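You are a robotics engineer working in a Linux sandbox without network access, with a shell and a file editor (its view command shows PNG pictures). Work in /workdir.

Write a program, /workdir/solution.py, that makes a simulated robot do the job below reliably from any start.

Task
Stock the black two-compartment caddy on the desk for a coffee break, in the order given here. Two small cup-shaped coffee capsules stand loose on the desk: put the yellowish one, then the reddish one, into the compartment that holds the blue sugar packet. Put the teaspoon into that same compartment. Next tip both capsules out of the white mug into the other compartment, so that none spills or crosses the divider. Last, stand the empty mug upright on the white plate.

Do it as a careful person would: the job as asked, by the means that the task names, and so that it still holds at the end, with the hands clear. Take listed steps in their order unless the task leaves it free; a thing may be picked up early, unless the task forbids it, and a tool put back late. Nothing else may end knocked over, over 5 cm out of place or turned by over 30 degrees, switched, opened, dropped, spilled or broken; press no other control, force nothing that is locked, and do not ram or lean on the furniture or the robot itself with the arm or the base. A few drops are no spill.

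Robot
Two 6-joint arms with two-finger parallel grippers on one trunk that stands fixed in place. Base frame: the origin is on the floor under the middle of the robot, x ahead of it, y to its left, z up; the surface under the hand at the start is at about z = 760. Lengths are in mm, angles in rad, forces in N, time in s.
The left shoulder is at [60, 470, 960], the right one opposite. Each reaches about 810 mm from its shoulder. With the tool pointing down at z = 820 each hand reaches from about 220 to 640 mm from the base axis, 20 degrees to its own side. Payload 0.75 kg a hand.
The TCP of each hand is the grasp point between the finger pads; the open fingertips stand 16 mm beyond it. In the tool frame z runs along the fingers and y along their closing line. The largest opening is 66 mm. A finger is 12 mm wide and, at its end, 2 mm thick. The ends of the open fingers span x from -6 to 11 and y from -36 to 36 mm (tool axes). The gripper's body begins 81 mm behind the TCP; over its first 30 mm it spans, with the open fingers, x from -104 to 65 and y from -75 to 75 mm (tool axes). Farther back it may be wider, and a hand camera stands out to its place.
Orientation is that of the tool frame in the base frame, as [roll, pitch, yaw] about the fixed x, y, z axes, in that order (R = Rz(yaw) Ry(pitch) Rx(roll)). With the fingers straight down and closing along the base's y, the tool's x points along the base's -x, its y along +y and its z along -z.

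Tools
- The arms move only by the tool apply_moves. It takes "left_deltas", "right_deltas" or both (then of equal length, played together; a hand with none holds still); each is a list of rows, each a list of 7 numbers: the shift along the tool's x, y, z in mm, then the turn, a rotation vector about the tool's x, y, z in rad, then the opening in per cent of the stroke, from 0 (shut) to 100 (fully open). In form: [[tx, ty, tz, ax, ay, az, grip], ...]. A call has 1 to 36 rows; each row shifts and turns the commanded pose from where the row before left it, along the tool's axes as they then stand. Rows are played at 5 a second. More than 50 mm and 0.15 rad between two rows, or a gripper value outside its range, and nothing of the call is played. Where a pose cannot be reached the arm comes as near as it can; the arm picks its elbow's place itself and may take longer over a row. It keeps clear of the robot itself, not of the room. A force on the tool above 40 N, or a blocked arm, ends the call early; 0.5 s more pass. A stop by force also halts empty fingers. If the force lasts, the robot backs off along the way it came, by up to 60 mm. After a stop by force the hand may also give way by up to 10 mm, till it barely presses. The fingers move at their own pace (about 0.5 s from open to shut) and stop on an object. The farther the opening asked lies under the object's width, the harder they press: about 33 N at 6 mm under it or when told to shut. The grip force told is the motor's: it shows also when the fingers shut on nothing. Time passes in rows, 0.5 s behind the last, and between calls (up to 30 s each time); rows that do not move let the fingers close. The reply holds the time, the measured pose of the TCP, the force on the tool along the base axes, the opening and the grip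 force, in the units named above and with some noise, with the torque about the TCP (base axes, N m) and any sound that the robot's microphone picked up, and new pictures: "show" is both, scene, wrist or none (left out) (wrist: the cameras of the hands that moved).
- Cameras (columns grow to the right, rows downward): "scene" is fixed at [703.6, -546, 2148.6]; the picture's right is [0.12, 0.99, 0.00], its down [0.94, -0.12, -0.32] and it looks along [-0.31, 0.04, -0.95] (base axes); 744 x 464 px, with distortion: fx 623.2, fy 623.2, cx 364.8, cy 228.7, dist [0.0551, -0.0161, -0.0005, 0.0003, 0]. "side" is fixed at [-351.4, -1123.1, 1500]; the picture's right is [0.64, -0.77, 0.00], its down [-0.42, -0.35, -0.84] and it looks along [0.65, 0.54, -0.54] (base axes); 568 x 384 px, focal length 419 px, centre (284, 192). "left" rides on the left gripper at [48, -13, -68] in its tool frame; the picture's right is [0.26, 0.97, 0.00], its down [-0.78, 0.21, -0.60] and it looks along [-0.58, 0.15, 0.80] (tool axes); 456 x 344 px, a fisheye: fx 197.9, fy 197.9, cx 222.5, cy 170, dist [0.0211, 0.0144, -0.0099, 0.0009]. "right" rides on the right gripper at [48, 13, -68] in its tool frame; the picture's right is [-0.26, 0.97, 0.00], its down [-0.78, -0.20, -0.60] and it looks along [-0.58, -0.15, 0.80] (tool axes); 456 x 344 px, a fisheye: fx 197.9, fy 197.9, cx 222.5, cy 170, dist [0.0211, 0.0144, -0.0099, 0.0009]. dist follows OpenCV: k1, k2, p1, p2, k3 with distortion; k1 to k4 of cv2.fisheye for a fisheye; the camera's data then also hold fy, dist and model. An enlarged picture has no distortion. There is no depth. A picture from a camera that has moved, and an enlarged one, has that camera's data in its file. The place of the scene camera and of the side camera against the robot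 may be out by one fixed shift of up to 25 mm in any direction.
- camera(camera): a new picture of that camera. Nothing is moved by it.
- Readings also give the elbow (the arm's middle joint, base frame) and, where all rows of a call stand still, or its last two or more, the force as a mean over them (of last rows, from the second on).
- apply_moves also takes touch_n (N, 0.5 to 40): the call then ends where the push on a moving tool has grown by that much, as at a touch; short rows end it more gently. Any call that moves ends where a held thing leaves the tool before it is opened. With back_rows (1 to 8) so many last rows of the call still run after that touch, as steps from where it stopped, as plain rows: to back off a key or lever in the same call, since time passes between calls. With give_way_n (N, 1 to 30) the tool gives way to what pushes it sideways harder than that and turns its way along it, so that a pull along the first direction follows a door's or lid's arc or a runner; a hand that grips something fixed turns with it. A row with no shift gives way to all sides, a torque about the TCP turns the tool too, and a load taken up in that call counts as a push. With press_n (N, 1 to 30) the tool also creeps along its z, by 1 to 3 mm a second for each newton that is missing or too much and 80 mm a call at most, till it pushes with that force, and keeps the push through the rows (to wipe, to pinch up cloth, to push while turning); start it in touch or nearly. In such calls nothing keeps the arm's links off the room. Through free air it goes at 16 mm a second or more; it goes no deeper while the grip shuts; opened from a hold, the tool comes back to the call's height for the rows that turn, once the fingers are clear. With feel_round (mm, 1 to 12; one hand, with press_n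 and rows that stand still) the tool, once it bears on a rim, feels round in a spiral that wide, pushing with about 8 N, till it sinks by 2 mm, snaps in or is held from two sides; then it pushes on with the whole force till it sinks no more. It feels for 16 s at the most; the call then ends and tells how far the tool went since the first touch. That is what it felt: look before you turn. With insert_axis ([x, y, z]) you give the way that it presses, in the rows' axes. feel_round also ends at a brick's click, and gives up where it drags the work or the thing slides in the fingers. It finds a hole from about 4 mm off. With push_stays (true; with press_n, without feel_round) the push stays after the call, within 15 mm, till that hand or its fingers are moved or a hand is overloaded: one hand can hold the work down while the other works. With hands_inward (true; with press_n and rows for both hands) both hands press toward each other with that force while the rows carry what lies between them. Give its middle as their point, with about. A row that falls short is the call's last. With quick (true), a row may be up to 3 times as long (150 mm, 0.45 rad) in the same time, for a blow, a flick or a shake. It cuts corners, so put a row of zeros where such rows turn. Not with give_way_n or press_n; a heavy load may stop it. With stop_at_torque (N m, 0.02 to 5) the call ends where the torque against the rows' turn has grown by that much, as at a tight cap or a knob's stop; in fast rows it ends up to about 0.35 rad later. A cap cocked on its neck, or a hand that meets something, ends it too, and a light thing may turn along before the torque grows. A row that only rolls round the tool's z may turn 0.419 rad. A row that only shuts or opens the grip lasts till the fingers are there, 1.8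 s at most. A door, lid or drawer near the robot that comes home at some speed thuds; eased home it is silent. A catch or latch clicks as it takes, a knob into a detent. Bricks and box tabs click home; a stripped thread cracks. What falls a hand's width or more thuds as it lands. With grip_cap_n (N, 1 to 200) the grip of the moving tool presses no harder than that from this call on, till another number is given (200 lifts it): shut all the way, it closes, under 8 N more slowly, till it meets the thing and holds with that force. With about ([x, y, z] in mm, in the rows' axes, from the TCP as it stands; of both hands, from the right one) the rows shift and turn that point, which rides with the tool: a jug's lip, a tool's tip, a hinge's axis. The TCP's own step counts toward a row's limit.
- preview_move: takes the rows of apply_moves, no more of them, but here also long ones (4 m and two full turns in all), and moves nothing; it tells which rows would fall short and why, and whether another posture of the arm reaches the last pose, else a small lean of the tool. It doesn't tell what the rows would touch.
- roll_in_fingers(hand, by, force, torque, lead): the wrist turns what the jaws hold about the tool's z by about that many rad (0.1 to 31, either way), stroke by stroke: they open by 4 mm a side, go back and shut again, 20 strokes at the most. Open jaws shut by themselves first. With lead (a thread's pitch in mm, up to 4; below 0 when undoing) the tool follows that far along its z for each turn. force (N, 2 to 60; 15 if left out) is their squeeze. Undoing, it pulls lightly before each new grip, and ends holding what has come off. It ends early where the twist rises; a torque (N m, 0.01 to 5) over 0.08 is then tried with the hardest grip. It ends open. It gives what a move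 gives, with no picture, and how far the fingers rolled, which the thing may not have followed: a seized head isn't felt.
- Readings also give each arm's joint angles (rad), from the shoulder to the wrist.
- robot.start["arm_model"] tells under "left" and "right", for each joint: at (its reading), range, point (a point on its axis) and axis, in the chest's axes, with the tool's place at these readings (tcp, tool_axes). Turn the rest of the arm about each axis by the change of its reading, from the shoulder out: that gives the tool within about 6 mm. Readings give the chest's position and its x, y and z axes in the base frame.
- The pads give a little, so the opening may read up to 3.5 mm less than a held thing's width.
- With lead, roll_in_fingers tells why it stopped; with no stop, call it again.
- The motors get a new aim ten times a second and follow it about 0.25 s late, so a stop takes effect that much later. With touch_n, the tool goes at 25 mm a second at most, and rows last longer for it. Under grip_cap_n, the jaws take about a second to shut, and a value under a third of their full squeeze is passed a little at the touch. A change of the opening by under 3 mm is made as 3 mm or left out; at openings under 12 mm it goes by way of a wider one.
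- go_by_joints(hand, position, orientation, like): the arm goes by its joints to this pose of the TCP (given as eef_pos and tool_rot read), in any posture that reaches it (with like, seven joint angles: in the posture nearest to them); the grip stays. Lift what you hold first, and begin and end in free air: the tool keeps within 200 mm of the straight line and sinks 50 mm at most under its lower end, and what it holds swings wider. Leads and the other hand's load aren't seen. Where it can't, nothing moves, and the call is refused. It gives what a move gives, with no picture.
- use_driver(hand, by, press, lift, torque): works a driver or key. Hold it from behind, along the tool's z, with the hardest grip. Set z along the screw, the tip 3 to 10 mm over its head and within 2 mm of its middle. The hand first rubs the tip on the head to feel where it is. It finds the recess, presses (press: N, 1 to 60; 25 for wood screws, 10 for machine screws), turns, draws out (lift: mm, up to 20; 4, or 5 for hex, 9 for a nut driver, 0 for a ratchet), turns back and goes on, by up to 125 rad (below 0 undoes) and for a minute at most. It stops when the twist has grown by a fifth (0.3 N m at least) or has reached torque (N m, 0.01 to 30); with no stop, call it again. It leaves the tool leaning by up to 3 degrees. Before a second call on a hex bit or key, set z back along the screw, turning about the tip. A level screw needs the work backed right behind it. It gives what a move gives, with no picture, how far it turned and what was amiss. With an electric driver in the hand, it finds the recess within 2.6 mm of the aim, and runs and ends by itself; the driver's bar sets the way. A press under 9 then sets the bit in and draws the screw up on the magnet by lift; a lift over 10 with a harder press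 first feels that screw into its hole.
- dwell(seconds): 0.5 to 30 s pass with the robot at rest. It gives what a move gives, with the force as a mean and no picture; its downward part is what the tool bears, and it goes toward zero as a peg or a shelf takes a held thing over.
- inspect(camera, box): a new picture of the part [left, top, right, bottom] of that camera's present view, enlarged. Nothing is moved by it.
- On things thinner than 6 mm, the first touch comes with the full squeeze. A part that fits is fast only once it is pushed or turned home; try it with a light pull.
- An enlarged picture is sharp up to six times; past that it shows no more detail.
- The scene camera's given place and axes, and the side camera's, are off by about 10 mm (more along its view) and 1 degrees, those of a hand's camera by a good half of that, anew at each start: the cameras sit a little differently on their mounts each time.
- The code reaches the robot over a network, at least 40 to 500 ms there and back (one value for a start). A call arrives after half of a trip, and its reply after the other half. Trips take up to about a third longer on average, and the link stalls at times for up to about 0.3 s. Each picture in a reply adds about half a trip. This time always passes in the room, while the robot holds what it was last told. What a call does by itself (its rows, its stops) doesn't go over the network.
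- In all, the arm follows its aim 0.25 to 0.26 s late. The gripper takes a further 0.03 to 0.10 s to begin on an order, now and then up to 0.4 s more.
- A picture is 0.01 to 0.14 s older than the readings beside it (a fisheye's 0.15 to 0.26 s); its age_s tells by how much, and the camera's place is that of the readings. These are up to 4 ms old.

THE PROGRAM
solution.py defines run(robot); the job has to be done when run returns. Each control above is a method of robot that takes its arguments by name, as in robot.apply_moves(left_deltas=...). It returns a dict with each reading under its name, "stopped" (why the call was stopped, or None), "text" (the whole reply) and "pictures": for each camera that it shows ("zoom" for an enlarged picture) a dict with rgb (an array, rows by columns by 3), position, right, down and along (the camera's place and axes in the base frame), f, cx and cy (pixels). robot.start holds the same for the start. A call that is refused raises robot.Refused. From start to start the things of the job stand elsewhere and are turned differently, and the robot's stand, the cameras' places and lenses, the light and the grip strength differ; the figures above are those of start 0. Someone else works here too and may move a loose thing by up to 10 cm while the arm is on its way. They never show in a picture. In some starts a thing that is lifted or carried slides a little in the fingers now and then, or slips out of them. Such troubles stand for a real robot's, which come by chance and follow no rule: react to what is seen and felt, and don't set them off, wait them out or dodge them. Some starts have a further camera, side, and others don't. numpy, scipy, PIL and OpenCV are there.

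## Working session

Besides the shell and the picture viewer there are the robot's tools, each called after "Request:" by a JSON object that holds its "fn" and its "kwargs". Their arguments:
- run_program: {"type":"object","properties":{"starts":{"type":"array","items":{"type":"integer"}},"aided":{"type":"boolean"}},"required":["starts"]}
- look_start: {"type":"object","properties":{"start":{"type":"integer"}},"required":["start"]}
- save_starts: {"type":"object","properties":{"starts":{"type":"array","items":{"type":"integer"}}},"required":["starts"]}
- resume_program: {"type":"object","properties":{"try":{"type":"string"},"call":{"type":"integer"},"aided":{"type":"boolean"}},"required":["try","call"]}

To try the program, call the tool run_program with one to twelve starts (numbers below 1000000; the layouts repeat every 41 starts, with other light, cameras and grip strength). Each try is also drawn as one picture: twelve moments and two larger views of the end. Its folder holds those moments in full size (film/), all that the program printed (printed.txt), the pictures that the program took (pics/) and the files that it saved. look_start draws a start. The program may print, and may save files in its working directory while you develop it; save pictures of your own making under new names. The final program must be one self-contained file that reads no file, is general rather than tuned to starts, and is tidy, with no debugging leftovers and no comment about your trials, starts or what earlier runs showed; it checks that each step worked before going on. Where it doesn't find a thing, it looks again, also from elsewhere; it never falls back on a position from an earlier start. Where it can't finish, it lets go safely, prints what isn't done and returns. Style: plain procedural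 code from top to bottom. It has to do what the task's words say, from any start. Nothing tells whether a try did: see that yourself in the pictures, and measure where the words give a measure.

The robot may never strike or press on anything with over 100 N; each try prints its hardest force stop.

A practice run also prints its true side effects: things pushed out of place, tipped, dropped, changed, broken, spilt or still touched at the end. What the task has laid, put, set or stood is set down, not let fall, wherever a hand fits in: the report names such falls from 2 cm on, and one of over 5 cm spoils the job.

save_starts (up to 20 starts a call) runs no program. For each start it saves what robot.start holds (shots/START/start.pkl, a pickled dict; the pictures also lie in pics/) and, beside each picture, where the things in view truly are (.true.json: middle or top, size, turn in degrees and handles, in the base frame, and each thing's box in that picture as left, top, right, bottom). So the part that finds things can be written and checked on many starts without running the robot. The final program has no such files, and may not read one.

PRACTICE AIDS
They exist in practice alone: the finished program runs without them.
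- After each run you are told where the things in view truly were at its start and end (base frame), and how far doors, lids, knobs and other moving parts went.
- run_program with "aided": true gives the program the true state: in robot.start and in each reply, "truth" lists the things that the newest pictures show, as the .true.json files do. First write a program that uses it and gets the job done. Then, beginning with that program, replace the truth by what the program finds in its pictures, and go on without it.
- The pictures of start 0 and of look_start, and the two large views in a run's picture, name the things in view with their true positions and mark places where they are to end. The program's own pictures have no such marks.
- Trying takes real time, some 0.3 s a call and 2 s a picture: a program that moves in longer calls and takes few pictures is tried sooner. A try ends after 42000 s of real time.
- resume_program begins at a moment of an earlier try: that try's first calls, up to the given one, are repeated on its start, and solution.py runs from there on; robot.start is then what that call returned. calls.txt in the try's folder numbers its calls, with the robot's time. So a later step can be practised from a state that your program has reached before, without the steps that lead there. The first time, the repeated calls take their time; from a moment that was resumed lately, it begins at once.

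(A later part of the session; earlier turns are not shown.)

```bash
cd /workdir && cat src/40_task.py
```

```text
# ---------------------------------------------------------------- finding things

def folded(bearing):
    """The posture of an arm that is drawn in, with the hand high over the desk."""
    return np.array([bearing, -0.35, 1.65, 0, 1.8, 0])


def park(world, hands):
    """Fold the arms and swing them away from the caddy."""
    for hand in hands:
        towards = world["spots"]["caddy"][:2] - SHOULDER[hand][:2]
        goal = folded(np.clip(np.arctan2(towards[1], towards[0]) - MIRROR[hand] * 1.4, -2.2, 2.2))
        if np.abs(joints(world, hand) - goal).max() > 0.1:
            travel(world, hand, goal)


def make_room(world, hand):
    park(world, [other for other in world["hands"] if other != hand])


def holder(world, name):
    return next((hand for hand, arm in world["arms"].items() if arm["holds"] == name), None)


def survey(world):
    """Find the caddy, the plate and the mug, and give the scene camera's last shot. While one of them
    doesn't show, the folded arms swing on, which uncovers the desk and lets their cameras look too."""
    missing, sources = [name for name in SHAPES if not holder(world, name)], ["scene"]
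    for bearing in (-2.0, -1.3, -0.6, 0.1, 0.8, 0.0):
        for source in sources:
            shot = snap(world, source)
            missing = [name for name in missing if not find_large(world, shot, name)]
        if not missing:
            return shot
        for hand in SHOULDER:
            follow(world, hand, np.linspace(joints(world, hand), folded(MIRROR[hand] * bearing)))
        sources = [*SHOULDER, "scene"]
    raise Trouble(f"the {missing[0]} is not to be seen")


def calibrate(world, overview):
    """Look at the caddy from several postures to learn where the hands and cameras truly are; gives the shots."""
    spots, shots = world["spots"], [overview]
    for hand in world["hands"]:
        make_room(world, hand)
        target = placed(spots["caddy"], [0, 0, 60])
        if np.linalg.norm(spots["plate"][:2] - SHOULDER[hand][:2]) < 700:
            target = 0.6 * target + 0.4 * placed(spots["plate"], [0, 0, 0])
        postures = viewpoints(world, hand, target, (330, 480), 7)
        while postures:
            postures.sort(key=lambda q: np.abs(q - joints(world, hand)).max())
            travel(world, hand, postures.pop(0))
            shots.append(snap(world, hand))
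    cams = [corrected(shot, world["errors"]) for shot in shots]
    cams[1:] = [align(cam, spots) for cam in cams[1:]]
    sources, names = ["scene", *world["hands"]], list(SHAPES)
    adjust(world, shots, [[find_edges(cam, spots, name, 3) for name in names] for cam in cams], sources, names, 5)
    refine(world, shots, sources, names, (6, 3, 2))
    if np.percentile([agreement(world, shot, "caddy") for shot in shots], 25) < 0.6:
        raise Trouble("the cameras don't agree on where the caddy is")
    return shots


def get_bearings(world):
    """Find the large things and the sugar, and calibrate the arms that can reach the caddy."""
    world["errors"] = {source: 0 * spread for source, spread in ERROR_SPREAD.items()}
    park(world, world["hands"])
    shot = survey(world)
    refine(world, [shot], ["scene"], list(SHAPES), (8, 4, 2))
    map_clutter(world, corrected(shot, world["errors"]))
    world["hands"] = [hand for hand in ("right", "left")
                      if np.linalg.norm(world["spots"]["caddy"][:2] - SHOULDER[hand][:2]) < 780]
    for shot in calibrate(world, shot):
        sugar = spot_sugar(world, corrected(shot, world["errors"]))
        if sugar is not None:
            world["sugar"] = sugar
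            return
    raise Trouble("the sugar packet is not to be seen")


def overview(world):
    """Park the arms and bring the picture of the desk up to date; gives the scene camera's view."""
    park(world, world["hands"])
    cam = corrected(survey(world), world["errors"])
    map_clutter(world, cam)
    return cam


def sights(world, places):
    """Views of the desk: first the scene camera's, then those of a hand's camera from round each place."""
    yield overview(world), world["spots"]["caddy"], [450, 700]
    for place in places:
        hand = min(world["hands"], key=lambda hand: np.linalg.norm(place[:2] - SHOULDER[hand][:2]))
        make_room(world, hand)
        steep = 0.97 if compartment(world, place) else 0.85
        for posture in viewpoints(world, hand, placed(place, [0, 0, 0]), (240, 380), 3, steep):
            travel(world, hand, posture)
            yield look(world, hand), place, 200


def search(world, cam, name, centre, half, least):
    """Bring the place of a small thing up to date; tells whether the camera sees it within `half` of `centre`.
    Look-alikes count for less: what was seen beside the thing itself, and what a close look did not bear out."""
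    found, doubted = [], world["doubted"][name]
    for score, spot in spot_small(world, cam, name, centre, half, 2.5):
        if score > 0.6 * max([least] + [best for best, _ in found]):
            score, spot = spot_small(world, sharpen(world, cam, spot, 110), name, spot, 15, 1.0)[0]
            found.append((score - 0.3 * any(np.linalg.norm(spot[:2] - old[:2]) < 15 for old in doubted), spot))
    found.sort(key=lambda f: -f[0])
    if not found or found[0][0] < least:
        return False
    world["spots"][name] = best = found[0][1]
    doubted += [spot for _, spot in found[1:] if np.linalg.norm(spot[:2] - best[:2]) > 30]
    erase_clutter(world, name)
    return True


def find_small(world, name):
    """Look for a small thing till it shows: all over the desk, where it last was, beside the caddy and in it.
    One that was let go in its compartment and shows nowhere else lies hidden there."""
    places = [placed(world["spots"]["caddy"], [-40, np.sign(world["sugar"][1]) * v, 0]) for v in (280, 60, -280)]
    if name in world["spots"]:
        places.insert(0, world["spots"][name])
    inside = stowed(world, name)
    for cam, centre, half in sights(world, places):
        if inside and search(world, cam, name, world["spots"][name], 40, 0.25):
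            return
        if search(world, cam, name, centre, half, 0.75 if inside else 0.6):
            return
    if not inside:
        raise Trouble(f"the {name} is not to be seen")


def shift_of(world, hand, name, least=0.55):
    """Look at a thing again; tells how far it is from where it was thought to be."""
    old = world["spots"][name]
    if name in SHAPES:
        sources = {"caddy": ["scene", hand], "plate": [hand, "scene"], "mug": [hand]}[name]
        seen = any(find_large(world, snap(world, source), name) for source in sources)
    else:
        cam = look(world, hand)
        seen = search(world, cam, name, old, 15, least) or search(world, cam, name, old, 130, 0.75)
        world["doubted"][name] += [] if seen else [old]
    if not seen:
        raise Trouble(f"the {name} is no longer where it was")
    new, lever = world["spots"][name], {"caddy": 120, "mug": 35, "teaspoon": 30, "plate": 0}.get(name, 12)
    return np.hypot(np.linalg.norm(new[:2] - old[:2]), lever * wrap(new[2] - old[2]))


# ---------------------------------------------------------------- taking and setting dow


def rim_edges(world, hand, tcps, tools):
    """The edges that the hand's camera sees along the held mug's rim, for each of the given grasps."""
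    cam, band = dict(look(world, hand), held=[]), balls([ring(r, MUG_HEIGHT, 40) for r in np.arange(29, 48, 1.5)])
    pixels = project(cam, cam["tcp"] + in_hand(band, world["spots"]["mug"], tcps, tools)[..., :3] @ cam["tool"].T)
    image = cv2.GaussianBlur(np.log(cam["rgb"][..., 2].astype(np.float32) + 20), (0, 0), 1)
    light, seen = (sample(layer, pixels).reshape(len(tcps), -1, 40) for layer in (image, open_view(cam)))
    edges = ramp(np.abs(np.diff(light, axis=1)), 0, 0.2)
    edges = ((edges - edges.mean(1, keepdims=True)) * seen[:, 1:] * seen[:, :-1]).reshape(len(tcps), -1)
    return edges / np.maximum(np.linalg.norm(edges, axis=1, keepdims=True), 2)


def mug_has_slid(world, hand):
    """Whether the hand holds the mug and it has moved in the fingers; if so, its new place there is noted."""
    arm = world["arms"][hand]
    if arm["holds"] != "mug":
        return False
    tcp, axes, edges = arm["rim"]
    slide, pivot = (a.ravel() for a in np.meshgrid(np.arange(0, 42, 1.5), np.arange(-0.4, 0.41, 0.04)))
    tcps, tools = tcp + slide[:, None] * UP, axes @ turn(1, pivot)
    likeness = rim_edges(world, hand, tcps, tools) @ edges * (1 - pivot ** 2)
    moved = np.abs(in_hand(MUG_BALLS, world["spots"]["mug"], tcps, tools) - arm["load"]).max((1, 2)) > 7
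    best = np.argmax(likeness)
    if likeness[best] < max(likeness[~moved].max() + 0.1, 0.3):
        return False
    arm.update(holding(world, "mug", tcps[best], tools[best]))
    return True


def hover(world, hand, name, planner, watched):
    """Plan and go to the plan's entry, anew for as long as the watched thing turns out to be elsewhere."""
    make_room(world, hand)
    like = None
    for _ in range(4):
        plan = planner(world, hand, name, like)
        if plan["slack"] < -2:
            raise Trouble(f"the hand can't get at the {watched}")
        travel(world, hand, plan["entry"])
        shift = np.inf if mug_has_slid(world, hand) else shift_of(world, hand, watched)
        if shift < 8:
            return plan
        like = plan["values"] if shift < 20 else None
    raise Trouble(f"the {watched} doesn't stay in its place")


def take(world, name):
    """Pick a thing up with the hand that suits it best."""
    how = HANDLING[name]
    hand = best_hand(world, name)
    arm = world["arms"][hand]
    plan = hover(world, hand, name, how["grasp"], name)
    arm["opening"] = how["opening"]
    plan = how["grasp"](world, hand, name, plan["values"])
    reach(world, hand, plan["tcp"] - how["pause"] * plan["axes"][:, 2], plan["axes"], 12, 5, grip_cap_n=200)
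    if shift_of(world, hand, name, 0.35) > 10:
        raise Trouble(f"the {name} has moved")
    plan = how["grasp"](world, hand, name, plan["values"])
    reach(world, hand, plan["tcp"], plan["axes"], 8, 3)
    if name == "teaspoon":
        touch_desk(world, hand, plan["tcp"], plan["axes"])
        if abs(plan["axes"][2, 1]) > 0.15:      # the lower finger of a slanting hand rises as it closes
            set_fingers(world, hand, 14, grip_cap_n=how["squeeze"])
            touch_desk(world, hand, plan["tcp"], plan["axes"])
    if not how["gaps"][0] < set_fingers(world, hand, 0, grip_cap_n=how["squeeze"]) < how["gaps"][1]:
        raise Trouble(f"the fingers missed the {name}")
    tcp, axes = pose(world, hand)
    arm.update(holding(world, name, tcp, axes), entry=plan["entry"])
    if name == "mug":
        arm["rim"] = tcp, axes, rim_edges(world, hand, tcp[None], axes)[0]
    withdraw(world, hand, 10)
    mug_has_slid(world, hand)


def best_hand(world, name):
    def cost(hand):
        plan = HANDLING[name]["grasp"](world, hand, name)
        arms = {hand: holding(world, name, plan["tcp"], plan["axes"])}
        return plan["cost"] + HANDLING[name]["release"](dict(world, arms=arms), hand, name)["cost"]

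    return min(world["hands"], key=cost) if len(world["hands"]) > 1 else world["hands"][0]


def set_down(world, hand, plan):
    """From the plan's entry, lower the held thing till it stands, let go and come back."""
    arm, tcp, axes = world["arms"][hand], plan["tcp"], plan["axes"]
    name, how = arm["holds"], HANDLING[arm["holds"]]
    out = forward(hand, plan["entry"])[0] - tcp
    reach(world, hand, tcp + 28 * out / np.linalg.norm(out), axes, 16, 4)
    advance(world, hand, line(world, hand, tcp - how["lean"] * UP, axes), 6)
    if pose(world, hand)[0][2] > tcp[2] + 18:
        raise Trouble(f"the {name} doesn't come down")
    set_fingers(world, hand, finger_gap(world, hand) + how["slacken"])
    (was, were), (tcp, axes), spot = arm["grasp"], pose(world, hand), world["spots"][name]
    foot, ahead = tcp + (placed(spot, [[0, 0, 0], [1, 0, 0]]) - was) @ were @ axes.T
    world["spots"][name] = np.r_[foot[:2], np.arctan2(*(ahead - foot)[1::-1])]
    arm.update(EMPTY)
    withdraw(world, hand)


# ---------------------------------------------------------------- the steps; each can be taken up again

def stock(world, name):
    """Put a capsule or the spoon into the sugar's compartment."""
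    if not holder(world, name):
        find_small(world, name)
        if stowed(world, name):
            return
        take(world, name)
    else:
        overview(world)
    hand = holder(world, name)
    set_down(world, hand, hover(world, hand, name, HANDLING[name]["release"], "caddy"))
    if not (search(world, look(world, hand), name, world["spots"][name], 40, 0.25) and stowed(world, name)):
        raise Trouble(f"the {name} doesn't show in the compartment")


def tip_out(world):
    """Tip the mug's capsules into the other compartment, little by little so that they leave it slowly.
    If none is heard to land, it is done once more, and steeper."""
    overview(world)
    if not holder(world, "mug"):
        take(world, "mug")
    hand, again, heard = holder(world, "mug"), world["tipped"], ""
    way = hover(world, hand, "mug", plan_pour, "caddy")["way"]
    for part in np.split(way, range(10, len(way))):
        advance(world, hand, part, 12, rest=4)
        heard += world["reply"]["text"]
    world["tipped"] = True
    withdraw(world, hand, 20)
    if not (again or "thud" in heard + world["reply"]["text"]):
        raise Trouble("no capsule was heard to leave the mug")


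def stand_mug(world):
    """Stand the mug on the plate."""
    if not holder(world, "mug"):
        overview(world)
        if off_plate(world["spots"]) < 25:
            return
        take(world, "mug")
    elif not find_large(world, snap(world, "scene"), "plate"):
        overview(world)
    hand = holder(world, "mug")
    plan = hover(world, hand, "mug", plan_stand, "plate")
    set_down(world, hand, plan_stand(world, hand, "mug", plan["values"]))
    shot = snap(world, hand)
    if not (find_large(world, shot, "plate") and find_large(world, shot, "mug") and off_plate(world["spots"]) < 25):
        raise Trouble("the mug doesn't stand on the plate")


def both_tipped(world):
    """Whether both of the mug's capsules show in the compartment without sugar."""
    side, seen = -np.sign(world["sugar"][1]), []
    middle, *ends = placed(world["spots"]["caddy"], xyz([0, -100, 100], 60 * side, 0))
    for cam, _, _ in sights(world, ends):
        for score, spot in spot_small(world, sharpen(world, cam, middle, 190), "teal capsule", middle, 170, 1.5):
            new = all(np.linalg.norm(spot[:2] - old) > 25 for old in seen)
            if score > 0.35 and compartment(world, spot) == -1 and new:
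                seen.append(spot[:2])
        if len(seen) >= 2:
            return True
    return False


def check_tipped(world):
    """With the hand free to look, count the mug's capsules; gives None or what is amiss.
    One that is missing may have stuck in the mug, which is then tipped and stood once more."""
    if both_tipped(world):
        return None
    trouble = attempt(world, tip_out) or attempt(world, stand_mug)
    return trouble or (None if both_tipped(world) else "the mug's capsules don't both show in the caddy")


def attempt(world, step, *arguments):
    """Take a step, anew while it goes wrong; gives None once it has worked, or the trouble that keeps coming back."""
    troubles = []
    while not troubles or troubles.count(troubles[-1]) < 5:
        try:
            return step(world, *arguments)
        except (Trouble, world["robot"].Refused) as error:
            troubles.append(str(error) if isinstance(error, Trouble) else "the robot refused a move")
    return troubles[-1]


def clear_hands(world):
    """Put down what is still held, a mug that was tipped on the plate and all else where it was, and park the arms."""
    for hand, arm in world["arms"].items():
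        if arm["holds"] == "mug" and world["tipped"]:
            attempt(world, stand_mug)
        if arm["holds"]:
            travel(world, hand, arm["entry"])
            set_down(world, hand, dict(entry=arm["entry"], tcp=arm["grasp"][0], axes=arm["grasp"][1]))
    park(world, world["hands"])


def run(robot):
    world = dict(robot=robot, reply=robot.start, spots={}, hands=[], tipped=False, doubted={name: [] for name in SMALL},
                 arms={hand: dict(EMPTY, command=read_joints(robot.start, hand), play=np.zeros(6), opening=STROKE,
                                  trail=[]) for hand in SHOULDER})
    steps = [("find the caddy, the mug and the plate", get_bearings),
             *[(f"put the {name} beside the sugar", stock, name) for name in SMALL],
             ("tip the mug out into the other compartment", tip_out),
             ("stand the mug on the plate", stand_mug),
             ("have both of the mug's capsules in the other compartment", check_tipped)]
    for done, (_, *step) in enumerate(steps):
        trouble = attempt(world, *step)
        if trouble:
            print(f"Not done, because {trouble}: " + "; ".join(text for text, *_ in steps[done:]))
            break
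    trouble = attempt(world, clear_hands)
    if trouble:
        print(f"Not done, because {trouble}: clear the hands")
```

```bash
cd /workdir && cat src/10_base.py src/30_plan.py
```

```text
"""Stock the caddy: two capsules and the teaspoon beside the sugar, the mug's capsules
into the other compartment, the mug onto the plate. Lengths in mm, angles in rad."""
import cv2
import numpy as np
from scipy import ndimage
from scipy.optimize import least_squares
from scipy.spatial.transform import Rotation

RANDOM = np.random.default_rng(0)
DESK = 760.0
UP = np.array([0.0, 0.0, 1.0])
SHOULDER = {"left": np.array([60.0, 470, 960]), "right": np.array([60.0, -470, 960])}
MIRROR = {"left": -1, "right": 1}
JOINT_LOW = np.array([-3.054, -1.815, 0.035, -3.054, -1.832, -3.054])
JOINT_HIGH = np.array([3.054, 1.221, 3.106, 3.054, 2.199, 3.054])
UPPER_ARM = np.array([59.55, 0, 300])
FOREARM, WRIST_TO_TCP, STROKE = 300.0, 200.0, 66.0
FINGERTIP = np.array([3.0, 0, 16])          # the point between the fingertips, tool frame

# The things' sizes; heights count from the desk.
CADDY_RIM, CADDY_TOP, CADDY_FLOOR = 117.0, 210.0, 4.0
MUG_RADIUS, MUG_BORE, MUG_HEIGHT = 40.0, 36.3, 95.0
PLATE_RADIUS, PLATE_RIM, PLATE_WELL = 99.5, 19.0, 7.0


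# ---------------------------------------------------------------- geometry

def turn(axis, angle):
    """Rotation matrices about the x (0), y (1) or z (2) axis."""
    angle = np.asarray(angle, float)
    i, j = (axis + 1) % 3, (axis + 2) % 3
    m = np.zeros(angle.shape + (3, 3))
    m[..., axis, axis] = 1
    m[..., i, i] = m[..., j, j] = np.cos(angle)
    m[..., j, i] = np.sin(angle)
    m[..., i, j] = -np.sin(angle)
    return m


def spin(vector):
    """Rotation matrices of rotation vectors."""
    vector = np.asarray(vector, float)
    return Rotation.from_rotvec(vector.reshape(-1, 3)).as_matrix().reshape(vector.shape + (3,))


def xyz(x, y, z):
    return np.stack(np.broadcast_arrays(x, y, z), -1).astype(float)


def wrap(angle):
    return (angle + np.pi) % (2 * np.pi) - np.pi


def placed(spot, points):
    """Points of a thing that stands on the desk at spot = (x, y, yaw), in the base frame."""
    return np.asarray(points, float) @ turn(2, spot[2]).T + [spot[0], spot[1], DESK]


def local(spot, points):
    return (points - np.array([spot[0], spot[1], DESK])) @ turn(2, spot[2])


def ring(radius, z, n=48):
    a = np.arange(n) * 2 * np.pi / n
    return xyz(radius * np.cos(a), radius * np.sin(a), z)


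def rounded(half_x, half_y, radius, z):
    a = (np.arange(4)[:, None] + np.linspace(0.001, 0.999, 7)).ravel() * np.pi / 2
    c, s = np.cos(a), np.sin(a)
    return xyz(np.sign(c) * (half_x - radius) + radius * c, np.sign(s) * (half_y - radius) + radius * s, z)


def oblong(x0, x1, y0, y1, z):
    return xyz([x0, x1, x1, x0], [y0, y0, y1, y1], z)


def along(corners, step):
    """Evenly spaced points round a closed polygon."""
    corners = np.vstack([corners, corners[:1]])
    length = np.r_[0, np.cumsum(np.linalg.norm(np.diff(corners, axis=0), axis=1))]
    at = np.arange(0, length[-1], step)
    return np.stack([np.interp(at, length, c) for c in corners.T], -1)


def forward(hand, q):
    """TCP, tool axes and elbow for joint angles q."""
    q = np.asarray(q, float)
    axes = turn(2, q[..., 0]) @ turn(1, q[..., 1])
    elbow = SHOULDER[hand] + axes @ UPPER_ARM
    axes = axes @ turn(1, q[..., 2])
    wrist = elbow + FOREARM * axes[..., 2]
    axes = axes @ turn(2, q[..., 3]) @ turn(1, q[..., 4]) @ turn(2, q[..., 5])
    return wrist + WRIST_TO_TCP * axes[..., 2], axes, elbow


def inverse(hand, tcp, axes):
    """Joint angles (elbow up, wrist bent forward) for a tool pose, and the reach to spare."""
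    wrist = tcp - WRIST_TO_TCP * axes[..., 2] - SHOULDER[hand]
    upper, crank = np.linalg.norm(UPPER_ARM), np.arctan2(UPPER_ARM[0], UPPER_ARM[2])
    far = np.linalg.norm(wrist, axis=-1)
    bend = np.arccos(np.clip((far ** 2 - upper ** 2 - FOREARM ** 2) / (2 * upper * FOREARM), -1, 1))
    rise = np.arctan2(FOREARM * np.sin(bend), upper + FOREARM * np.cos(bend))
    q0 = np.arctan2(wrist[..., 1], wrist[..., 0])
    q1 = np.arccos(wrist[..., 2] / far) - rise - crank
    q2 = bend + crank
    m = np.swapaxes(turn(2, q0) @ turn(1, q1 + q2), -1, -2) @ axes
    q3 = np.arctan2(m[..., 1, 2], m[..., 0, 2])
    q4 = np.arccos(np.clip(m[..., 2, 2], -1, 1))
    q5 = np.arctan2(m[..., 2, 1], -m[..., 2, 0])
    return np.stack([q0, q1, q2, q3, q4, q5], -1), upper + FOREARM - far


def read_joints(reply, hand):
    s = MIRROR[hand]
    return np.array(reply[hand + "_joint angles"])[[0, 1, 3, 4, 5, 6]] * [s, 1, 1, s, 1, s]



# ---------------------------------------------------------------- keeping clear

FINGERS_DOWN = turn(1, np.pi)
SIGHT = np.array([-0.75, 0, 0.66])          # where the hand camera sees past the fingers, tool frame
NOTHING = np.zeros((0, 4))


def balls(points, radius=0):
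    points = np.reshape(points, (-1, 3))
    return np.c_[points, np.broadcast_to(radius, len(points))]


def skin(*sections):
    """Points on the surface that runs through the given polygons."""
    points = list(sections)
    for a, b in zip(sections, sections[1:]):
        points += [along(p, 12) for p in np.linspace(a, b, 2 + int(np.abs(b - a).max() // 20))]
    return np.unique(np.vstack(points), axis=0)


FINGER = skin(oblong(-2, 9, 0, 2, 16), oblong(-20, 18, 4, 23, -34), oblong(-28, 26, 5, 25, -56))
PALM = np.vstack([
    balls(skin(oblong(-21, 19, -75, 75, -80), oblong(-21, 28, -75, 75, -105))),
    balls(oblong(-37, -24, -10, 10, -93)),
    balls(skin(*[xyz([-102, -58, -69, -112], y, [-100, -119, -145, -126]) for y in (-24, 24)])),
    balls([[-12, 0, -125], [10, 0, -165], [0, 0, -200]], [28, 34, 38])])


def outside_box(x, y, half_x, half_y, radius):
    """Signed distance from a rectangle with round corners."""
    x, y = np.abs(x) - half_x + radius, np.abs(y) - half_y + radius
    return joined(x, y) - radius


def joined(a, b):
    """Signed distance from where two signed distances, at right angles, are both negative."""
    return np.sqrt(np.maximum(a, 0) ** 2 + np.maximum(b, 0) ** 2) + np.minimum(np.maximum(a, b), 0)


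def over_divider(u, z):
    """Signed distance from the top edge of the caddy's divider, which slopes down at both ends."""
    return np.maximum(z - CADDY_TOP, 0.79 * (np.abs(u) - 100) + 0.61 * (z - CADDY_TOP))


def obstacles(world, without=(), capsule=(17, 31)):
    """A function that gives the distance of points from all that the hand must not touch."""
    spots, view = world["spots"], world["clutter"]["view"]
    sizes = {"plate": (100, 100, 100, PLATE_RIM), "mug": (40, 40, 40, MUG_HEIGHT), "teaspoon": (70, 12, 12, 14),
             **{name: (capsule[0], capsule[0], *capsule) for name in TINT}}
    blocks = [(spots[name], *size) for name, size in sizes.items() if name in spots and name not in without]
    blocks += [([-10, 0, 0], 190, 625, 0, 75), *[([*s[:2], 0], 70, 70, 70, 240) for s in SHOULDER.values()]]
    if "mug" not in without:
        blocks.append(([*placed(spots["mug"], [58, 0, 0])[:2], spots["mug"][2]], 20, 9, 5, 86))
    if "sugar" in world:
        blocks.append(([*placed(spots["caddy"], world["sugar"])[:2], spots["caddy"][2]], 48, 35, 10, 145))
    layers = [((ndimage.distance_transform_edt(~mask) - ndimage.distance_transform_edt(mask)) * view["step"], height)
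              for mask, height in world["clutter"]["layers"] if mask.any()]
    eye, corner = view["cam"]["position"], view["points"][0, 0]

    def seen_from(spot, x, y):
        c, s = float(np.cos(spot[2])), float(np.sin(spot[2]))
        x, y = x - float(spot[0]), y - float(spot[1])
        return c * x + s * y, c * y - s * x

    def distance(points):
        x, y, z = (points - DESK * UP).reshape(-1, 3).T.astype(np.float32, order="C")
        u, v = seen_from(spots["caddy"], x, y)
        flare = np.clip(z / CADDY_RIM, 0, 1)
        away = [joined(np.abs(outside_box(u, v, 160 + 15 * flare, 109.5 + 16.5 * flare, 30)) - 2, z - CADDY_RIM),
                joined(np.abs(outside_box(u, v, 177, 127, 33)) - 3, np.abs(z - CADDY_RIM + 3) - 3),
                joined(np.abs(v) - 4, np.maximum(over_divider(u, z), np.abs(u) - 175))]
        away += [joined(outside_box(*seen_from(spot, x, y), *size), z - top) for spot, *size, top in blocks]
        stretch = (eye[2] - DESK) / (eye[2] - DESK - z)
        cells = [tuple(np.clip((c - corner[i]) / view["step"] + 0.5, 0, len(view["seen"]) - 1).astype(int)
                       for i, c in enumerate(xy))
                 for xy in ((x, y), (eye[0] + (x - eye[0]) * stretch, eye[1] + (y - eye[1]) * stretch))]
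        away += [joined(np.maximum(flat[cells[0]], flat[cells[1]]), z - top) for flat, top in layers]
        away.append(z + 30 * ("desk" in without))
        return np.min(away, 0).reshape(points.shape[:-1])

    return distance


def clearance(distance, hand, q, gap, load=NOTHING):
    """How near the hand, its load (balls in the tool frame) and the forearm come to anything."""
    tcp, axes, elbow = forward(hand, q)
    fingers = FINGER + [0, gap / 2, 0]
    body = np.vstack([PALM, balls(fingers), balls(fingers * [1, -1, 1]), [51, 17 * MIRROR[hand], -88, 15]])
    forearm = np.linspace(tcp - WRIST_TO_TCP * axes[..., 2], elbow, 6)
    least = (np.moveaxis(distance(forearm), 0, -1) - [36, 52, 40, 36, 36, 36]).min(-1)
    for part in (body, load):
        if part.size:
            points = tcp[..., None, :] + part[..., :3] @ np.swapaxes(axes, -1, -2)
            least = np.minimum(least, (distance(points) - part[..., 3]).min(-1))
    return least


def tight(slack):
    """A cost that fades where there is slack and grows steadily where there is none."""
    return np.exp(-np.maximum(slack, 0)) + 3 * np.maximum(-slack, 0)


def judge(world, distance, hand, tcp, axes, gap, load=NOTHING, wanted=10):
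    """Joint angles, cost and least slack (in mm; negative where it can't be done) of tool poses."""
    q, reach = inverse(hand, tcp, axes)
    read = q - world["errors"][hand][:6]
    margin = np.minimum(np.minimum(read - JOINT_LOW, JOINT_HIGH - read).min(-1) - 0.04, q[..., 4] - 0.12)
    clear = clearance(distance, hand, q, gap, load)
    cost = tight(clear / wanted) + 2 * tight(clear / 3) + 0.7 * tight(margin / 0.08) + tight((reach - 8) / 12)
    return q, cost, np.minimum(np.minimum(clear, 200 * margin), reach - 3)


def choose(option, ranges, like=None, count=40, rounds=20):
    """The cheapest plan with values in the given ranges, found by differential evolution, or the plan with the
    values `like`. option(*values) describes many plans at once: a dict of arrays, one of them their cost."""
    if like is None:
        low, high = np.transpose(ranges)
        tries = RANDOM.uniform(low, high, (5 * count, len(low)))
        costs = option(*tries.T)["cost"]
        tries, costs = tries[np.argsort(costs)[:count]], np.sort(costs)[:count]
        for _ in range(rounds):
            leaders = tries[np.argsort(costs)[RANDOM.integers(0, count // 4, count)]]
            step = leaders - tries + RANDOM.permutation(tries) - RANDOM.permutation(tries)
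            new = np.clip(tries + RANDOM.uniform(0.3, 0.9, (count, 1)) * step, low, high)
            new_costs = option(*new.T)["cost"]
            better = new_costs < costs
            tries[better], costs[better] = new[better], new_costs[better]
        like = tries[np.argmin(costs)]
    return dict({key: value[0] for key, value in option(*like[:, None]).items()}, values=like)


def hand_down(yaw, pitch, roll=0):
    """Tool axes: fingers down, turned about the upright, then leaned along and across the fingers' width."""
    return turn(2, yaw) @ turn(0, roll) @ turn(1, pitch) @ FINGERS_DOWN


def carried(axes, vectors):
    return (axes @ np.asarray(vectors, float)[..., None])[..., 0]


def plan_way(world, hand, goal):
    """A smooth way in joint angles from where the arm is to the goal, well clear of everything."""
    arm, distance = world["arms"][hand], obstacles(world, [world["arms"][hand]["holds"]])
    ends = np.array([joints(world, hand), goal])
    tcp, axes, _ = forward(hand, ends)
    gap = max(finger_gap(world, hand), arm["opening"])
    offset = world["errors"][hand][:6]

    def option(swing, *shifts, samples=26):
        bends = inverse(hand, tcp + np.stack(shifts, -1).reshape(-1, 2, 3), axes)[0]
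        bends[..., 0] += np.c_[np.maximum(swing, 0), np.minimum(swing, 0)] * (ends[1, 0] - ends[0, 0])
        bends[..., 3::2] = ends[:, 3::2] + wrap(bends[..., 3::2] - ends[:, 3::2])
        bends = np.clip(bends, JOINT_LOW + offset + 0.05, JOINT_HIGH + offset - 0.05)
        bends[..., 2] = np.maximum(bends[..., 2], 0.95)     # a stretched arm reads its friction as a force
        t, (a, b) = np.linspace(0, 1, samples)[:, None], np.swapaxes(bends, 0, 1)[:, :, None]
        q = (1 - t) ** 3 * ends[0] + 3 * (1 - t) ** 2 * t * a + 3 * (1 - t) * t ** 2 * b + t ** 3 * ends[1]
        way, tool, _ = forward(hand, q)
        steps, clear = np.linalg.norm(np.diff(way, axis=1), axis=2), clearance(distance, hand, q, gap, arm["load"])
        between = (clear[:, 1:] + clear[:, :-1] - steps) / 2
        cost = tight((between - 10) / 10).sum(1) + steps.sum(1) / 1000
        if arm["upright"] is not None:
            cost += tight((carried(tool, arm["upright"])[..., 2].min(1) - 0.4) / 0.05)
        return dict(way=q, cost=cost, clear=between.min(1), needed=np.minimum(clear[:, [0, -1]].min(1) - 6, 8))

    plan = option(*np.zeros((7, 1)), samples=120)
    if plan["clear"] > 35 and arm["upright"] is None:
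        return plan["way"][0]
    for rounds in (10, 25, 40):
        values = choose(option, [(-1.2, 1.2)] + [(-120, 120), (-120, 120), (0, 360)] * 2, None, 16, rounds)["values"]
        plan = option(*values[:, None], samples=120)
        if plan["clear"] > plan["needed"]:
            return plan["way"][0]
    raise Trouble("the hand has no clear way")


def viewpoints(world, hand, target, near_far, count, steep=0.65):
    """Postures, as unlike as may be, from which the hand camera looks down at the target."""
    down, bearing, roll = RANDOM.uniform([np.arcsin(steep), -np.pi, -np.pi], [1.5, np.pi, np.pi], (1500, 3)).T
    axes = turn(2, bearing) @ turn(1, down + np.pi / 2) @ turn(2, roll) @ turn(1, -np.arctan2(SIGHT[0], SIGHT[2]))
    tcp = target - RANDOM.uniform(*near_far, (1500, 1)) * carried(axes, SIGHT) - carried(axes, [48, 0, -68])
    q, cost, _ = judge(world, obstacles(world, [world["arms"][hand]["holds"]]), hand, tcp, axes, STROKE,
                       world["arms"][hand]["load"], wanted=35)
    cost += tight((tcp[:, 0] - 100) / 30) + tight((-0.2 - axes[:, 2, 2]) / 0.1) + tight((1.9 - np.abs(q[:, 3])) / 0.1)
    cost += tight((np.linalg.norm((tcp - SHOULDER[hand])[:, :2], axis=1) - 170) / 20)
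    q = q[np.argsort(cost)[:40]]
    chosen = [q[np.argmin(np.linalg.norm(q - joints(world, hand), axis=1))]]
    while len(chosen) < count:
        apart = np.linalg.norm((q[:, None] - chosen) * [2, 2, 2, 1.5, 1.5, 0.7], axis=2).min(1)
        chosen.append(q[np.argmax(apart)])
    return chosen
```

```bash
cd /workdir && cat src/32_grasp.py src/35_move.py
```

```text
# ---------------------------------------------------------------- planning grasps, releases and the pour

HOVER = 70.0                                # how far the hand backs off along its fingers
CAPSULE_BALLS = np.vstack([balls(ring(16, 1, 8), 1), balls([0, 0, 15], 13)])
SPOON_BALLS = np.vstack([balls(xyz(np.arange(-66, 30, 12), 0, np.linspace(3, 12, 8)), 3),
                         balls(ring(1, 9, 8) * [22, 13, 1] + [46, 0, 0], 1), balls([46, 0, 6], 6)])
MUG_BALLS = np.vstack([balls(ring(38, z, 18), 2) for z in (2, 32, 62, 93)]
                      + [balls([part.mean(0) for part in handle_parts()], 8)])
STAND_RANGES = [(-np.pi, np.pi), (-12, 12), (-12, 12)]


def in_hand(body, spot, tcp, axes):
    """The balls of a thing that stands at `spot`, in the frame of the tool that takes it."""
    points = (placed(spot, body[:, :3]) - tcp[..., None, :]) @ axes
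    return np.concatenate([points, np.broadcast_to(body[:, 3:], points.shape[:-1] + (1,))], -1)


def holding(world, name, tcp, axes):
    """The state of an arm that holds a thing as if it had taken it, at its spot, with this tool pose."""
    return dict(holds=name, grasp=(tcp, axes), upright=UP @ axes if name == "mug" else None,
                load=in_hand(HANDLING[name]["body"], world["spots"][name], tcp, axes))


def judge_dip(world, distance, hand, tcp, axes, out, gap, load=NOTHING):
    """A plan for a pose that is entered straight from `out` away. Where the arm would be stretched,
    the hand leans at the entry."""
    across, spare = np.cross(tcp - SHOULDER[hand], UP), inverse(hand, tcp + out, axes)[1]
    lean = across * (np.clip((35 - spare) / WRIST_TO_TCP, 0, 0.2) / np.linalg.norm(across, axis=1))[:, None]
    t = np.array([0, 0.4, 1])[:, None, None]
    q, cost, slack = judge(world, distance, hand, tcp + t * out, spin(t * lean) @ axes, gap, load)
    return dict(tcp=tcp, axes=axes, entry=q[-1], cost=cost.max(0) + 0.2 * cost.mean(0), slack=slack.min(0))


def plan_capsule_grasp(world, hand, name, like=None):
    spot, distance = world["spots"][name], obstacles(world, [name, "desk"])

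    def option(yaw, pitch, roll):
        axes = hand_down(yaw, pitch, roll)
        tcp = placed(spot, [0, 0, 13]) - carried(axes, FINGERTIP - [0, 0, 5])
        plan = judge_dip(world, distance, hand, tcp, axes, -HOVER * axes[..., 2], 60)
        plan["cost"] += 0.6 * (pitch - 0.15) ** 2 + 4 * roll ** 2 + 0.01 * plan["entry"][:, 5] ** 2
        plan["cost"] += 3 * np.sin(yaw - spot[2]) ** 2 * (spot[2] != 0)     # one that lies is taken across its axis
        return plan

    return choose(option, [(-np.pi, np.pi), (-0.9, 0.9), (-0.2, 0.2)], like)


def plan_capsule_release(world, hand, name, like=None):
    """Where the held capsule stands on the floor of the sugar's compartment."""
    load, upright = world["arms"][hand]["load"], UP @ world["arms"][hand]["grasp"][1]
    caddy, distance, side = world["spots"]["caddy"], obstacles(world, [name, "desk"]), np.sign(world["sugar"][1])

    def option(u, v, yaw, pitch, roll, drop):
        axes = hand_down(caddy[2] + side * np.pi / 2 + yaw, pitch, roll)
        points = load[:, :3] @ np.swapaxes(axes, 1, 2)
        tcp = placed(caddy, xyz(u, side * v, CADDY_FLOOR + drop))
        tcp -= xyz(*points[..., :2].mean(1).T, (points[..., 2] - load[:, 3]).min(1))
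        plan = judge_dip(world, distance, hand, tcp, axes, (CADDY_RIM + 25) * UP, 46, load)
        plan["cost"] += drop / 25 + 1.5 * (1 - carried(axes, upright)[:, 2]) + np.maximum(v - 42, 0) / 60
        return plan

    return choose(option, [(-140, 140), (25, 95), (-0.6, 0.6), (-0.3, 0.3), (-0.35, 0.35), (0, 12)], like, 50, 40)


def plan_spoon_grasp(world, hand, name, like=None):
    spot, distance = world["spots"][name], obstacles(world, [name, "desk"])

    def option(flip, skew, pitch, roll, at):
        axes = hand_down(spot[2] + skew, pitch, roll) @ turn(2, np.pi * (flip > 0))
        tcp = placed(spot, xyz(at, 0, 2 + np.abs(axes[:, 2]) @ [5, 15, 0])) - carried(axes, FINGERTIP)
        plan = judge_dip(world, distance, hand, tcp, axes, -HOVER * axes[..., 2], 40)
        plan["cost"] += 1.2 * (pitch + 0.3) ** 2 + 3 * roll ** 2 + 3 * skew ** 2 + ((at + 14) / 35) ** 2
        return plan

    return choose(option, [(-1, 1), (-0.4, 0.4), (-0.7, 0.6), (-0.7, 0.7), (-30, 5)], like)


def plan_spoon_release(world, hand, name, like=None):
    """Where the held spoon is as near the floor of the sugar's compartment as the hand can bring it."""
    caddy, side, load = world["spots"]["caddy"], np.sign(world["sugar"][1]), world["arms"][hand]["load"]
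    distance = obstacles(world, [name, "desk"], capsule=(11, 55))

    def option(u, v, flip, yaw, pitch, roll, drop):
        axes = hand_down(caddy[2] + yaw, pitch, roll) @ turn(2, np.pi * (flip > 0))
        points = load[:, :3] @ np.swapaxes(axes, 1, 2)
        heights = points[..., 2] - load[:, 3]
        tcp = placed(caddy, xyz(u, side * v, CADDY_FLOOR + drop - heights.min(1)))
        plan = judge_dip(world, distance, hand, tcp, axes, (CADDY_RIM + 25) * UP, 20, load)
        plan["cost"] += (drop + heights.mean(1) - heights.min(1)) / 12
        return plan

    return choose(option, [(-140, 140), (40, 100), (-1, 1), (-0.7, 0.7), (-0.5, 0.5), (-0.2, 0.2), (0, 30)], like, 80, 60)


def rim_grasp(spot, around, flip, lean):
    """Tool pose with the fingers on both sides of the mug's wall, `around` from its handle."""
    axes = hand_down(spot[2] + around + np.pi / 2, lean) @ turn(2, np.pi * (flip > 0))
    pinch = placed(spot, xyz(38 * np.cos(around), 38 * np.sin(around), MUG_HEIGHT - 26))
    return pinch - carried(axes, [1, 0, 0]), axes


def stand_option(world, distance, hand, grasp, yaw, x, y):
    """The mug, taken at its spot with the given tool pose, turned by `yaw` and stood on the plate."""
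    mug, (tcp, axes) = world["spots"]["mug"], grasp
    foot = standing(world["spots"], "mug", [0, 0, 0])
    goal = placed(world["spots"]["plate"], xyz(x, y, PLATE_WELL)) + carried(turn(2, yaw), tcp - foot)
    tool = turn(2, yaw) @ axes
    plan = judge_dip(world, distance, hand, goal, tool, -HOVER * tool[..., 2], 30, in_hand(MUG_BALLS, mug, tcp, axes))
    plan["cost"] += (x ** 2 + y ** 2) / 20 ** 2 + 0.02 * yaw ** 2
    return plan


def plan_stand(world, hand, name, like=None):
    distance, grasp = obstacles(world, [name, "desk", "plate"]), world["arms"][hand]["grasp"]
    return choose(lambda *values: stand_option(world, distance, hand, grasp, *values), STAND_RANGES, like)


def spill_margin(world, lips, heading):
    """How far capsules that fall from the lips stay from crossing the caddy's rim or divider. They may
    glance off the gripper, which is in front of the lip, and fly back as fast as they fly on."""
    time = np.sqrt(np.arange(0, 160, 5) / 4900)[:, None, None]
    flights = ring(1, 0, 12) * ([17, 17, 0] + time * [500, 220, 0]) + [10, 0, 5] - 4900 * time ** 2 * UP
    flights = lips[..., None, :] + flights.reshape(-1, 3) @ turn(2, -heading)
    u, v, z = np.moveaxis(local(world["spots"]["caddy"], flights), -1, 0)
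    rim = joined(-outside_box(u, v, 174, 124, 30), CADDY_RIM - z)
    divider = joined(-np.sign(world["sugar"][1]) * v - 4, -over_divider(u, z))
    return np.minimum(rim, divider).min(-1)


def plan_pour(world, hand, name, like=None):
    """The mug tipped over its lip at (u, v, z) of the caddy. The fingers stay on top, where it can't pivot in them;
    the lip slides on and rises towards the end to keep the hand off the caddy."""
    mug, caddy, side = world["spots"][name], world["spots"]["caddy"], -np.sign(world["sugar"][1])
    distance, (tcp, axes) = obstacles(world, [name, "desk", "plate"]), world["arms"][hand]["grasp"]
    middle, load = placed(mug, [0, 0, MUG_HEIGHT]), in_hand(MUG_BALLS, mug, tcp, axes)
    steepest = 134 if world["tipped"] else 125

    def option(heading, twist, u, v, z, slide, rise, degrees=(50, 80, 97, 108, 117, steepest)):
        tilts = np.radians(degrees)[:, None]
        facing = np.arctan2(middle[1] - tcp[1], middle[0] - tcp[0]) + twist
        spout = turn(2, caddy[2] + heading) @ turn(1, tilts)
        late = ramp(tilts, 1.8, 2.35)
        lips = placed(caddy, xyz(u + slide * late, side * v, z + 110 * np.maximum(np.cos(tilts), 0) + rise * late ** 1.5))
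        tipped = spout @ turn(2, -facing)
        goal = lips - MUG_RADIUS * spout[..., 0] + carried(tipped, tcp - middle)
        q, cost, slack = judge(world, distance, hand, goal, tipped @ axes, 4, load, 14)
        margin, jump = spill_margin(world, lips[3:], caddy[2] + heading), np.abs(np.diff(q, axis=0)).max((0, 2))
        cost = 2 * cost.max(0) + 0.5 * cost.mean(0) + 3 * tight(margin / 15).mean(0) + tight((1.3 - jump) / 0.15)
        return dict(way=np.swapaxes(q, 0, 1), entry=q[0], cost=cost + (z + rise / 3) / 100 + twist ** 2,
                    slack=slack.min(0))

    ranges = [(0, 2 * np.pi), (-0.3, 0.3), (-130, 130), (40, 100), (95, 180), (-60, 60), (0, 180)]
    plan = choose(option, ranges, like, 50, 50)
    return dict(plan, way=option(*plan["values"][:, None], np.linspace(50, steepest, 16))["way"][0])


def plan_mug_grasp(world, hand, name, like=None):
    """A grasp of the mug's rim from which it can be both tipped out and stood on the plate."""
    mug, distance = world["spots"][name], obstacles(world, [name, "desk", "plate"])

    def option(around, flip, lean, *stand):
        tcp, axes = rim_grasp(mug, around, flip, lean)
        plan = judge_dip(world, distance, hand, tcp, axes, -HOVER * axes[..., 2], 40)
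        end = stand_option(world, distance, hand, (tcp, axes), *stand)
        plan["cost"] += end["cost"] + 2 * lean ** 2 + tight((0.9 - np.abs(np.abs(around) - 1.4)) / 0.15)
        return dict(plan, slack=np.minimum(plan["slack"], end["slack"]))

    if like is not None:
        return choose(option, None, like)
    plans = [choose(option, [(-2.4, 2.4), (flip, flip), (-0.1, 0.1), *STAND_RANGES]) for flip in (-1, 1)]
    for plan in plans:
        plan["cost"] += plan_pour(dict(world, arms={hand: holding(world, name, plan["tcp"], plan["axes"])}),
                                  hand, name)["cost"]
    return min(plans, key=lambda plan: plan["cost"])


# For each thing: its body, its planners, how far above it the hand pauses for a last look, the opening to take it
# with, the gaps that mean that it is held, the squeeze (N), how far the hand leans on it to set it down, and how
# much wider the fingers then open.
HANDLING = {
    **{name: dict(body=CAPSULE_BALLS, grasp=plan_capsule_grasp, release=plan_capsule_release,
                  pause=40, opening=58, gaps=(18, 44), squeeze=10, lean=3, slacken=16) for name in TINT},
    "teaspoon": dict(body=SPOON_BALLS, grasp=plan_spoon_grasp, release=plan_spoon_release,
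                     pause=40, opening=30, gaps=(0.7, 16), squeeze=60, lean=3, slacken=16),
    "mug": dict(body=MUG_BALLS, grasp=plan_mug_grasp, release=plan_stand,
                pause=52, opening=40, gaps=(0.7, 14), squeeze=200, lean=8, slacken=25),
}

# ---------------------------------------------------------------- moving and looking

DEAD_BAND = np.array([4, 30, 10, 5, 7, 5]) / 1000      # by how much a joint's command turns back before the joint does
EMPTY = dict(holds=None, load=NOTHING, upright=None)


class Trouble(Exception):
    """A step went wrong and may be tried again."""


def joints(world, hand):
    """The arm's true joint angles."""
    return read_joints(world["reply"], hand) + world["errors"][hand][:6]


def pose(world, hand):
    return forward(hand, joints(world, hand))[:2]


def finger_gap(world, hand):
    return world["reply"][hand + "_finger_gap"]


def rows_between(hand, q):
    """Shifts and turns, in the tool's axes, from each posture to the next."""
    tcp, axes, _ = forward(hand, q)
    back = np.swapaxes(axes[:-1], 1, 2)
    return np.c_[carried(back, np.diff(tcp, axis=0)), Rotation.from_matrix(back @ axes[1:]).as_rotvec()]


def row_sizes(rows, shift, angle):
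    return np.maximum(np.linalg.norm(rows[:, :3], axis=1) / shift, np.linalg.norm(rows[:, 3:], axis=1) / angle)


def follow(world, hand, way, pace=30, rest=1, **options):
    """Move through true joint angles at `pace` mm a row. The commands lead each joint by its sag and friction."""
    arm = world["arms"][hand]
    way = np.vstack([joints(world, hand), way])
    sizes = np.maximum(row_sizes(rows_between(hand, way), pace, min(pace / 200, 0.13)),
                       np.abs(np.diff(way, axis=0)).max(1) / 0.15)
    at = np.r_[0, np.cumsum(sizes + 1e-9)]
    way = np.stack([np.interp(np.linspace(0, at[-1], int(at[-1]) + 2), at, q) for q in way.T], 1)
    last, sag, commands = way[0], arm["command"] - way[0] - arm["play"], [arm["command"]]
    for q in way[1:]:
        moves = np.abs(q - last) > 0.002
        arm["play"], last = np.where(moves, np.sign(q - last) * DEAD_BAND / 2, arm["play"]), np.where(moves, q, last)
        step = np.array([commands[-1], np.clip(last + sag + arm["play"], JOINT_LOW, JOINT_HIGH)])
        commands += list(np.linspace(*step, 2 + int(row_sizes(rows_between(hand, step), 48, 0.145)[0]))[1:])
    grip = 100 * arm["opening"] / STROKE
    rows = [[*row, grip] for row in rows_between(hand, np.array(commands + commands[-1:] * rest)).tolist()]
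    for first in range(0, len(rows), 36):
        reply = world["reply"] = world["robot"].apply_moves(**{hand + "_deltas": rows[first:first + 36]}, **options)
        arm["command"] = commands[min(first + 36, len(commands) - 1)]
        if reply["stopped"]:
            arm.update(command=read_joints(reply, hand), play=np.zeros(6))
            world["reply"] = world["robot"].dwell(seconds=2)
        check_grip(world, hand)
        if reply["stopped"]:
            raise Trouble("the arm was stopped")


def check_grip(world, hand):
    arm, name = world["arms"][hand], world["arms"][hand]["holds"]
    if name and finger_gap(world, hand) < HANDLING[name]["gaps"][0]:
        arm.update(EMPTY)
        world["spots"][name] = np.r_[pose(world, hand)[0][:2], world["spots"][name][2]]
        raise Trouble(f"the {name} slipped out of the fingers")


def advance(world, hand, way, pace, **options):
    """Follow a way into a tight place and remember it, to come back out along it."""
    world["arms"][hand]["trail"] += [joints(world, hand), *way]
    follow(world, hand, way, pace, **options)


def withdraw(world, hand, pace=15):
    trail = world["arms"][hand]["trail"]
    if trail:
        nearest = np.argmin(np.abs(trail - joints(world, hand)).max(1))
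        follow(world, hand, trail[nearest::-1], pace)
        trail.clear()


def travel(world, hand, goal):
    """Go to a posture through free air; an empty hand opens on the way."""
    arm = world["arms"][hand]
    if not arm["holds"] and arm["opening"] == 0:
        set_fingers(world, hand, min(finger_gap(world, hand) + 20, STROKE))
    withdraw(world, hand)
    arm["opening"] = 0 if arm["holds"] else STROKE
    follow(world, hand, plan_way(world, hand, goal), 25 if arm["holds"] else 35)


def line(world, hand, tcp, axes):
    """Postures that take the tool straight to a pose."""
    now = joints(world, hand)
    start, tool, _ = forward(hand, now)
    t = np.linspace(0, 1, 12)[:, None]
    way = inverse(hand, start + t * (tcp - start), tool @ spin(t * Rotation.from_matrix(tool.T @ axes).as_rotvec()))[0]
    way[:, 2] = np.maximum(way[:, 2], 0.35)
    return np.unwrap(np.vstack([now, way]), axis=0)


def reach(world, hand, tcp, axes, pace, within, **options):
    """Advance straight to a pose and correct what friction has left of the way."""
    advance(world, hand, line(world, hand, tcp, axes), pace, **options)
    pushed = 0
    for _ in range(3):
        miss = np.linalg.norm(pose(world, hand)[0] - tcp)
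        if miss < within:
            break
        pushed += miss
        if pushed > within + 15:
            raise Trouble("something is in the hand's way")
        follow(world, hand, line(world, hand, tcp, axes), pace)


def touch_desk(world, hand, tcp, axes):
    """Lower the hand from a pose till the desk holds it back, then take the pressure off again."""
    def lower(by):
        goal = np.r_[tcp[:2], pose(world, hand)[0][2] - by]
        follow(world, hand, line(world, hand, goal, axes), 5)
        return pose(world, hand)[0][2] - goal[2]

    lag = 0
    for _ in range(5):
        lag = max(lag + lower(5 - lag), 0)
        if lag > 3:
            lower(2 - lag)
            break


def set_fingers(world, hand, opening, **options):
    """Open or close the fingers and wait till they stand still; tells their gap."""
    world["arms"][hand]["opening"] = opening
    for _ in range(6):
        before = finger_gap(world, hand)
        follow(world, hand, joints(world, hand), rest=3, **options)
        if min(abs(finger_gap(world, hand) - before), abs(finger_gap(world, hand) - opening)) < 0.6:
            break
    return finger_gap(world, hand)


def snap(world, source, box=None):
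    """A new shot of the scene camera or of a hand's; with a box, that part of it enlarged."""
    robot, arm = world["robot"], world["arms"].get(source)
    reply = robot.inspect(camera=source, box=box) if box else robot.camera(camera=source)
    shot = shot_of(reply["pictures"]["zoom" if box else source], source, world["reply"])
    if arm and arm["holds"]:
        spot, (tcp, axes) = world["spots"][arm["holds"]], arm["grasp"]
        shot["held"] = [(placed(spot, part) - tcp) @ axes for part in {**SHAPES, **SMALL}[arm["holds"]]]
    return shot


def look(world, source, box=None):
    return corrected(snap(world, source, box), world["errors"])


def sharpen(world, cam, spot, radius):
    """The camera's view of what lies round a spot, enlarged if it is too coarse."""
    point = placed(spot, [0, 0, 10])
    if np.linalg.norm(point - cam["position"]) < cam["f"]:
        return cam
    pixels = project(cam, point + ring(radius, 0, 16))
    size = np.array(cam["rgb"].shape[1::-1])
    low = np.clip(pixels.min(0), 0, size - 40)
    return look(world, cam["source"], [int(v) for v in np.r_[low, np.clip(pixels.max(0), low + 40, size)]])
```

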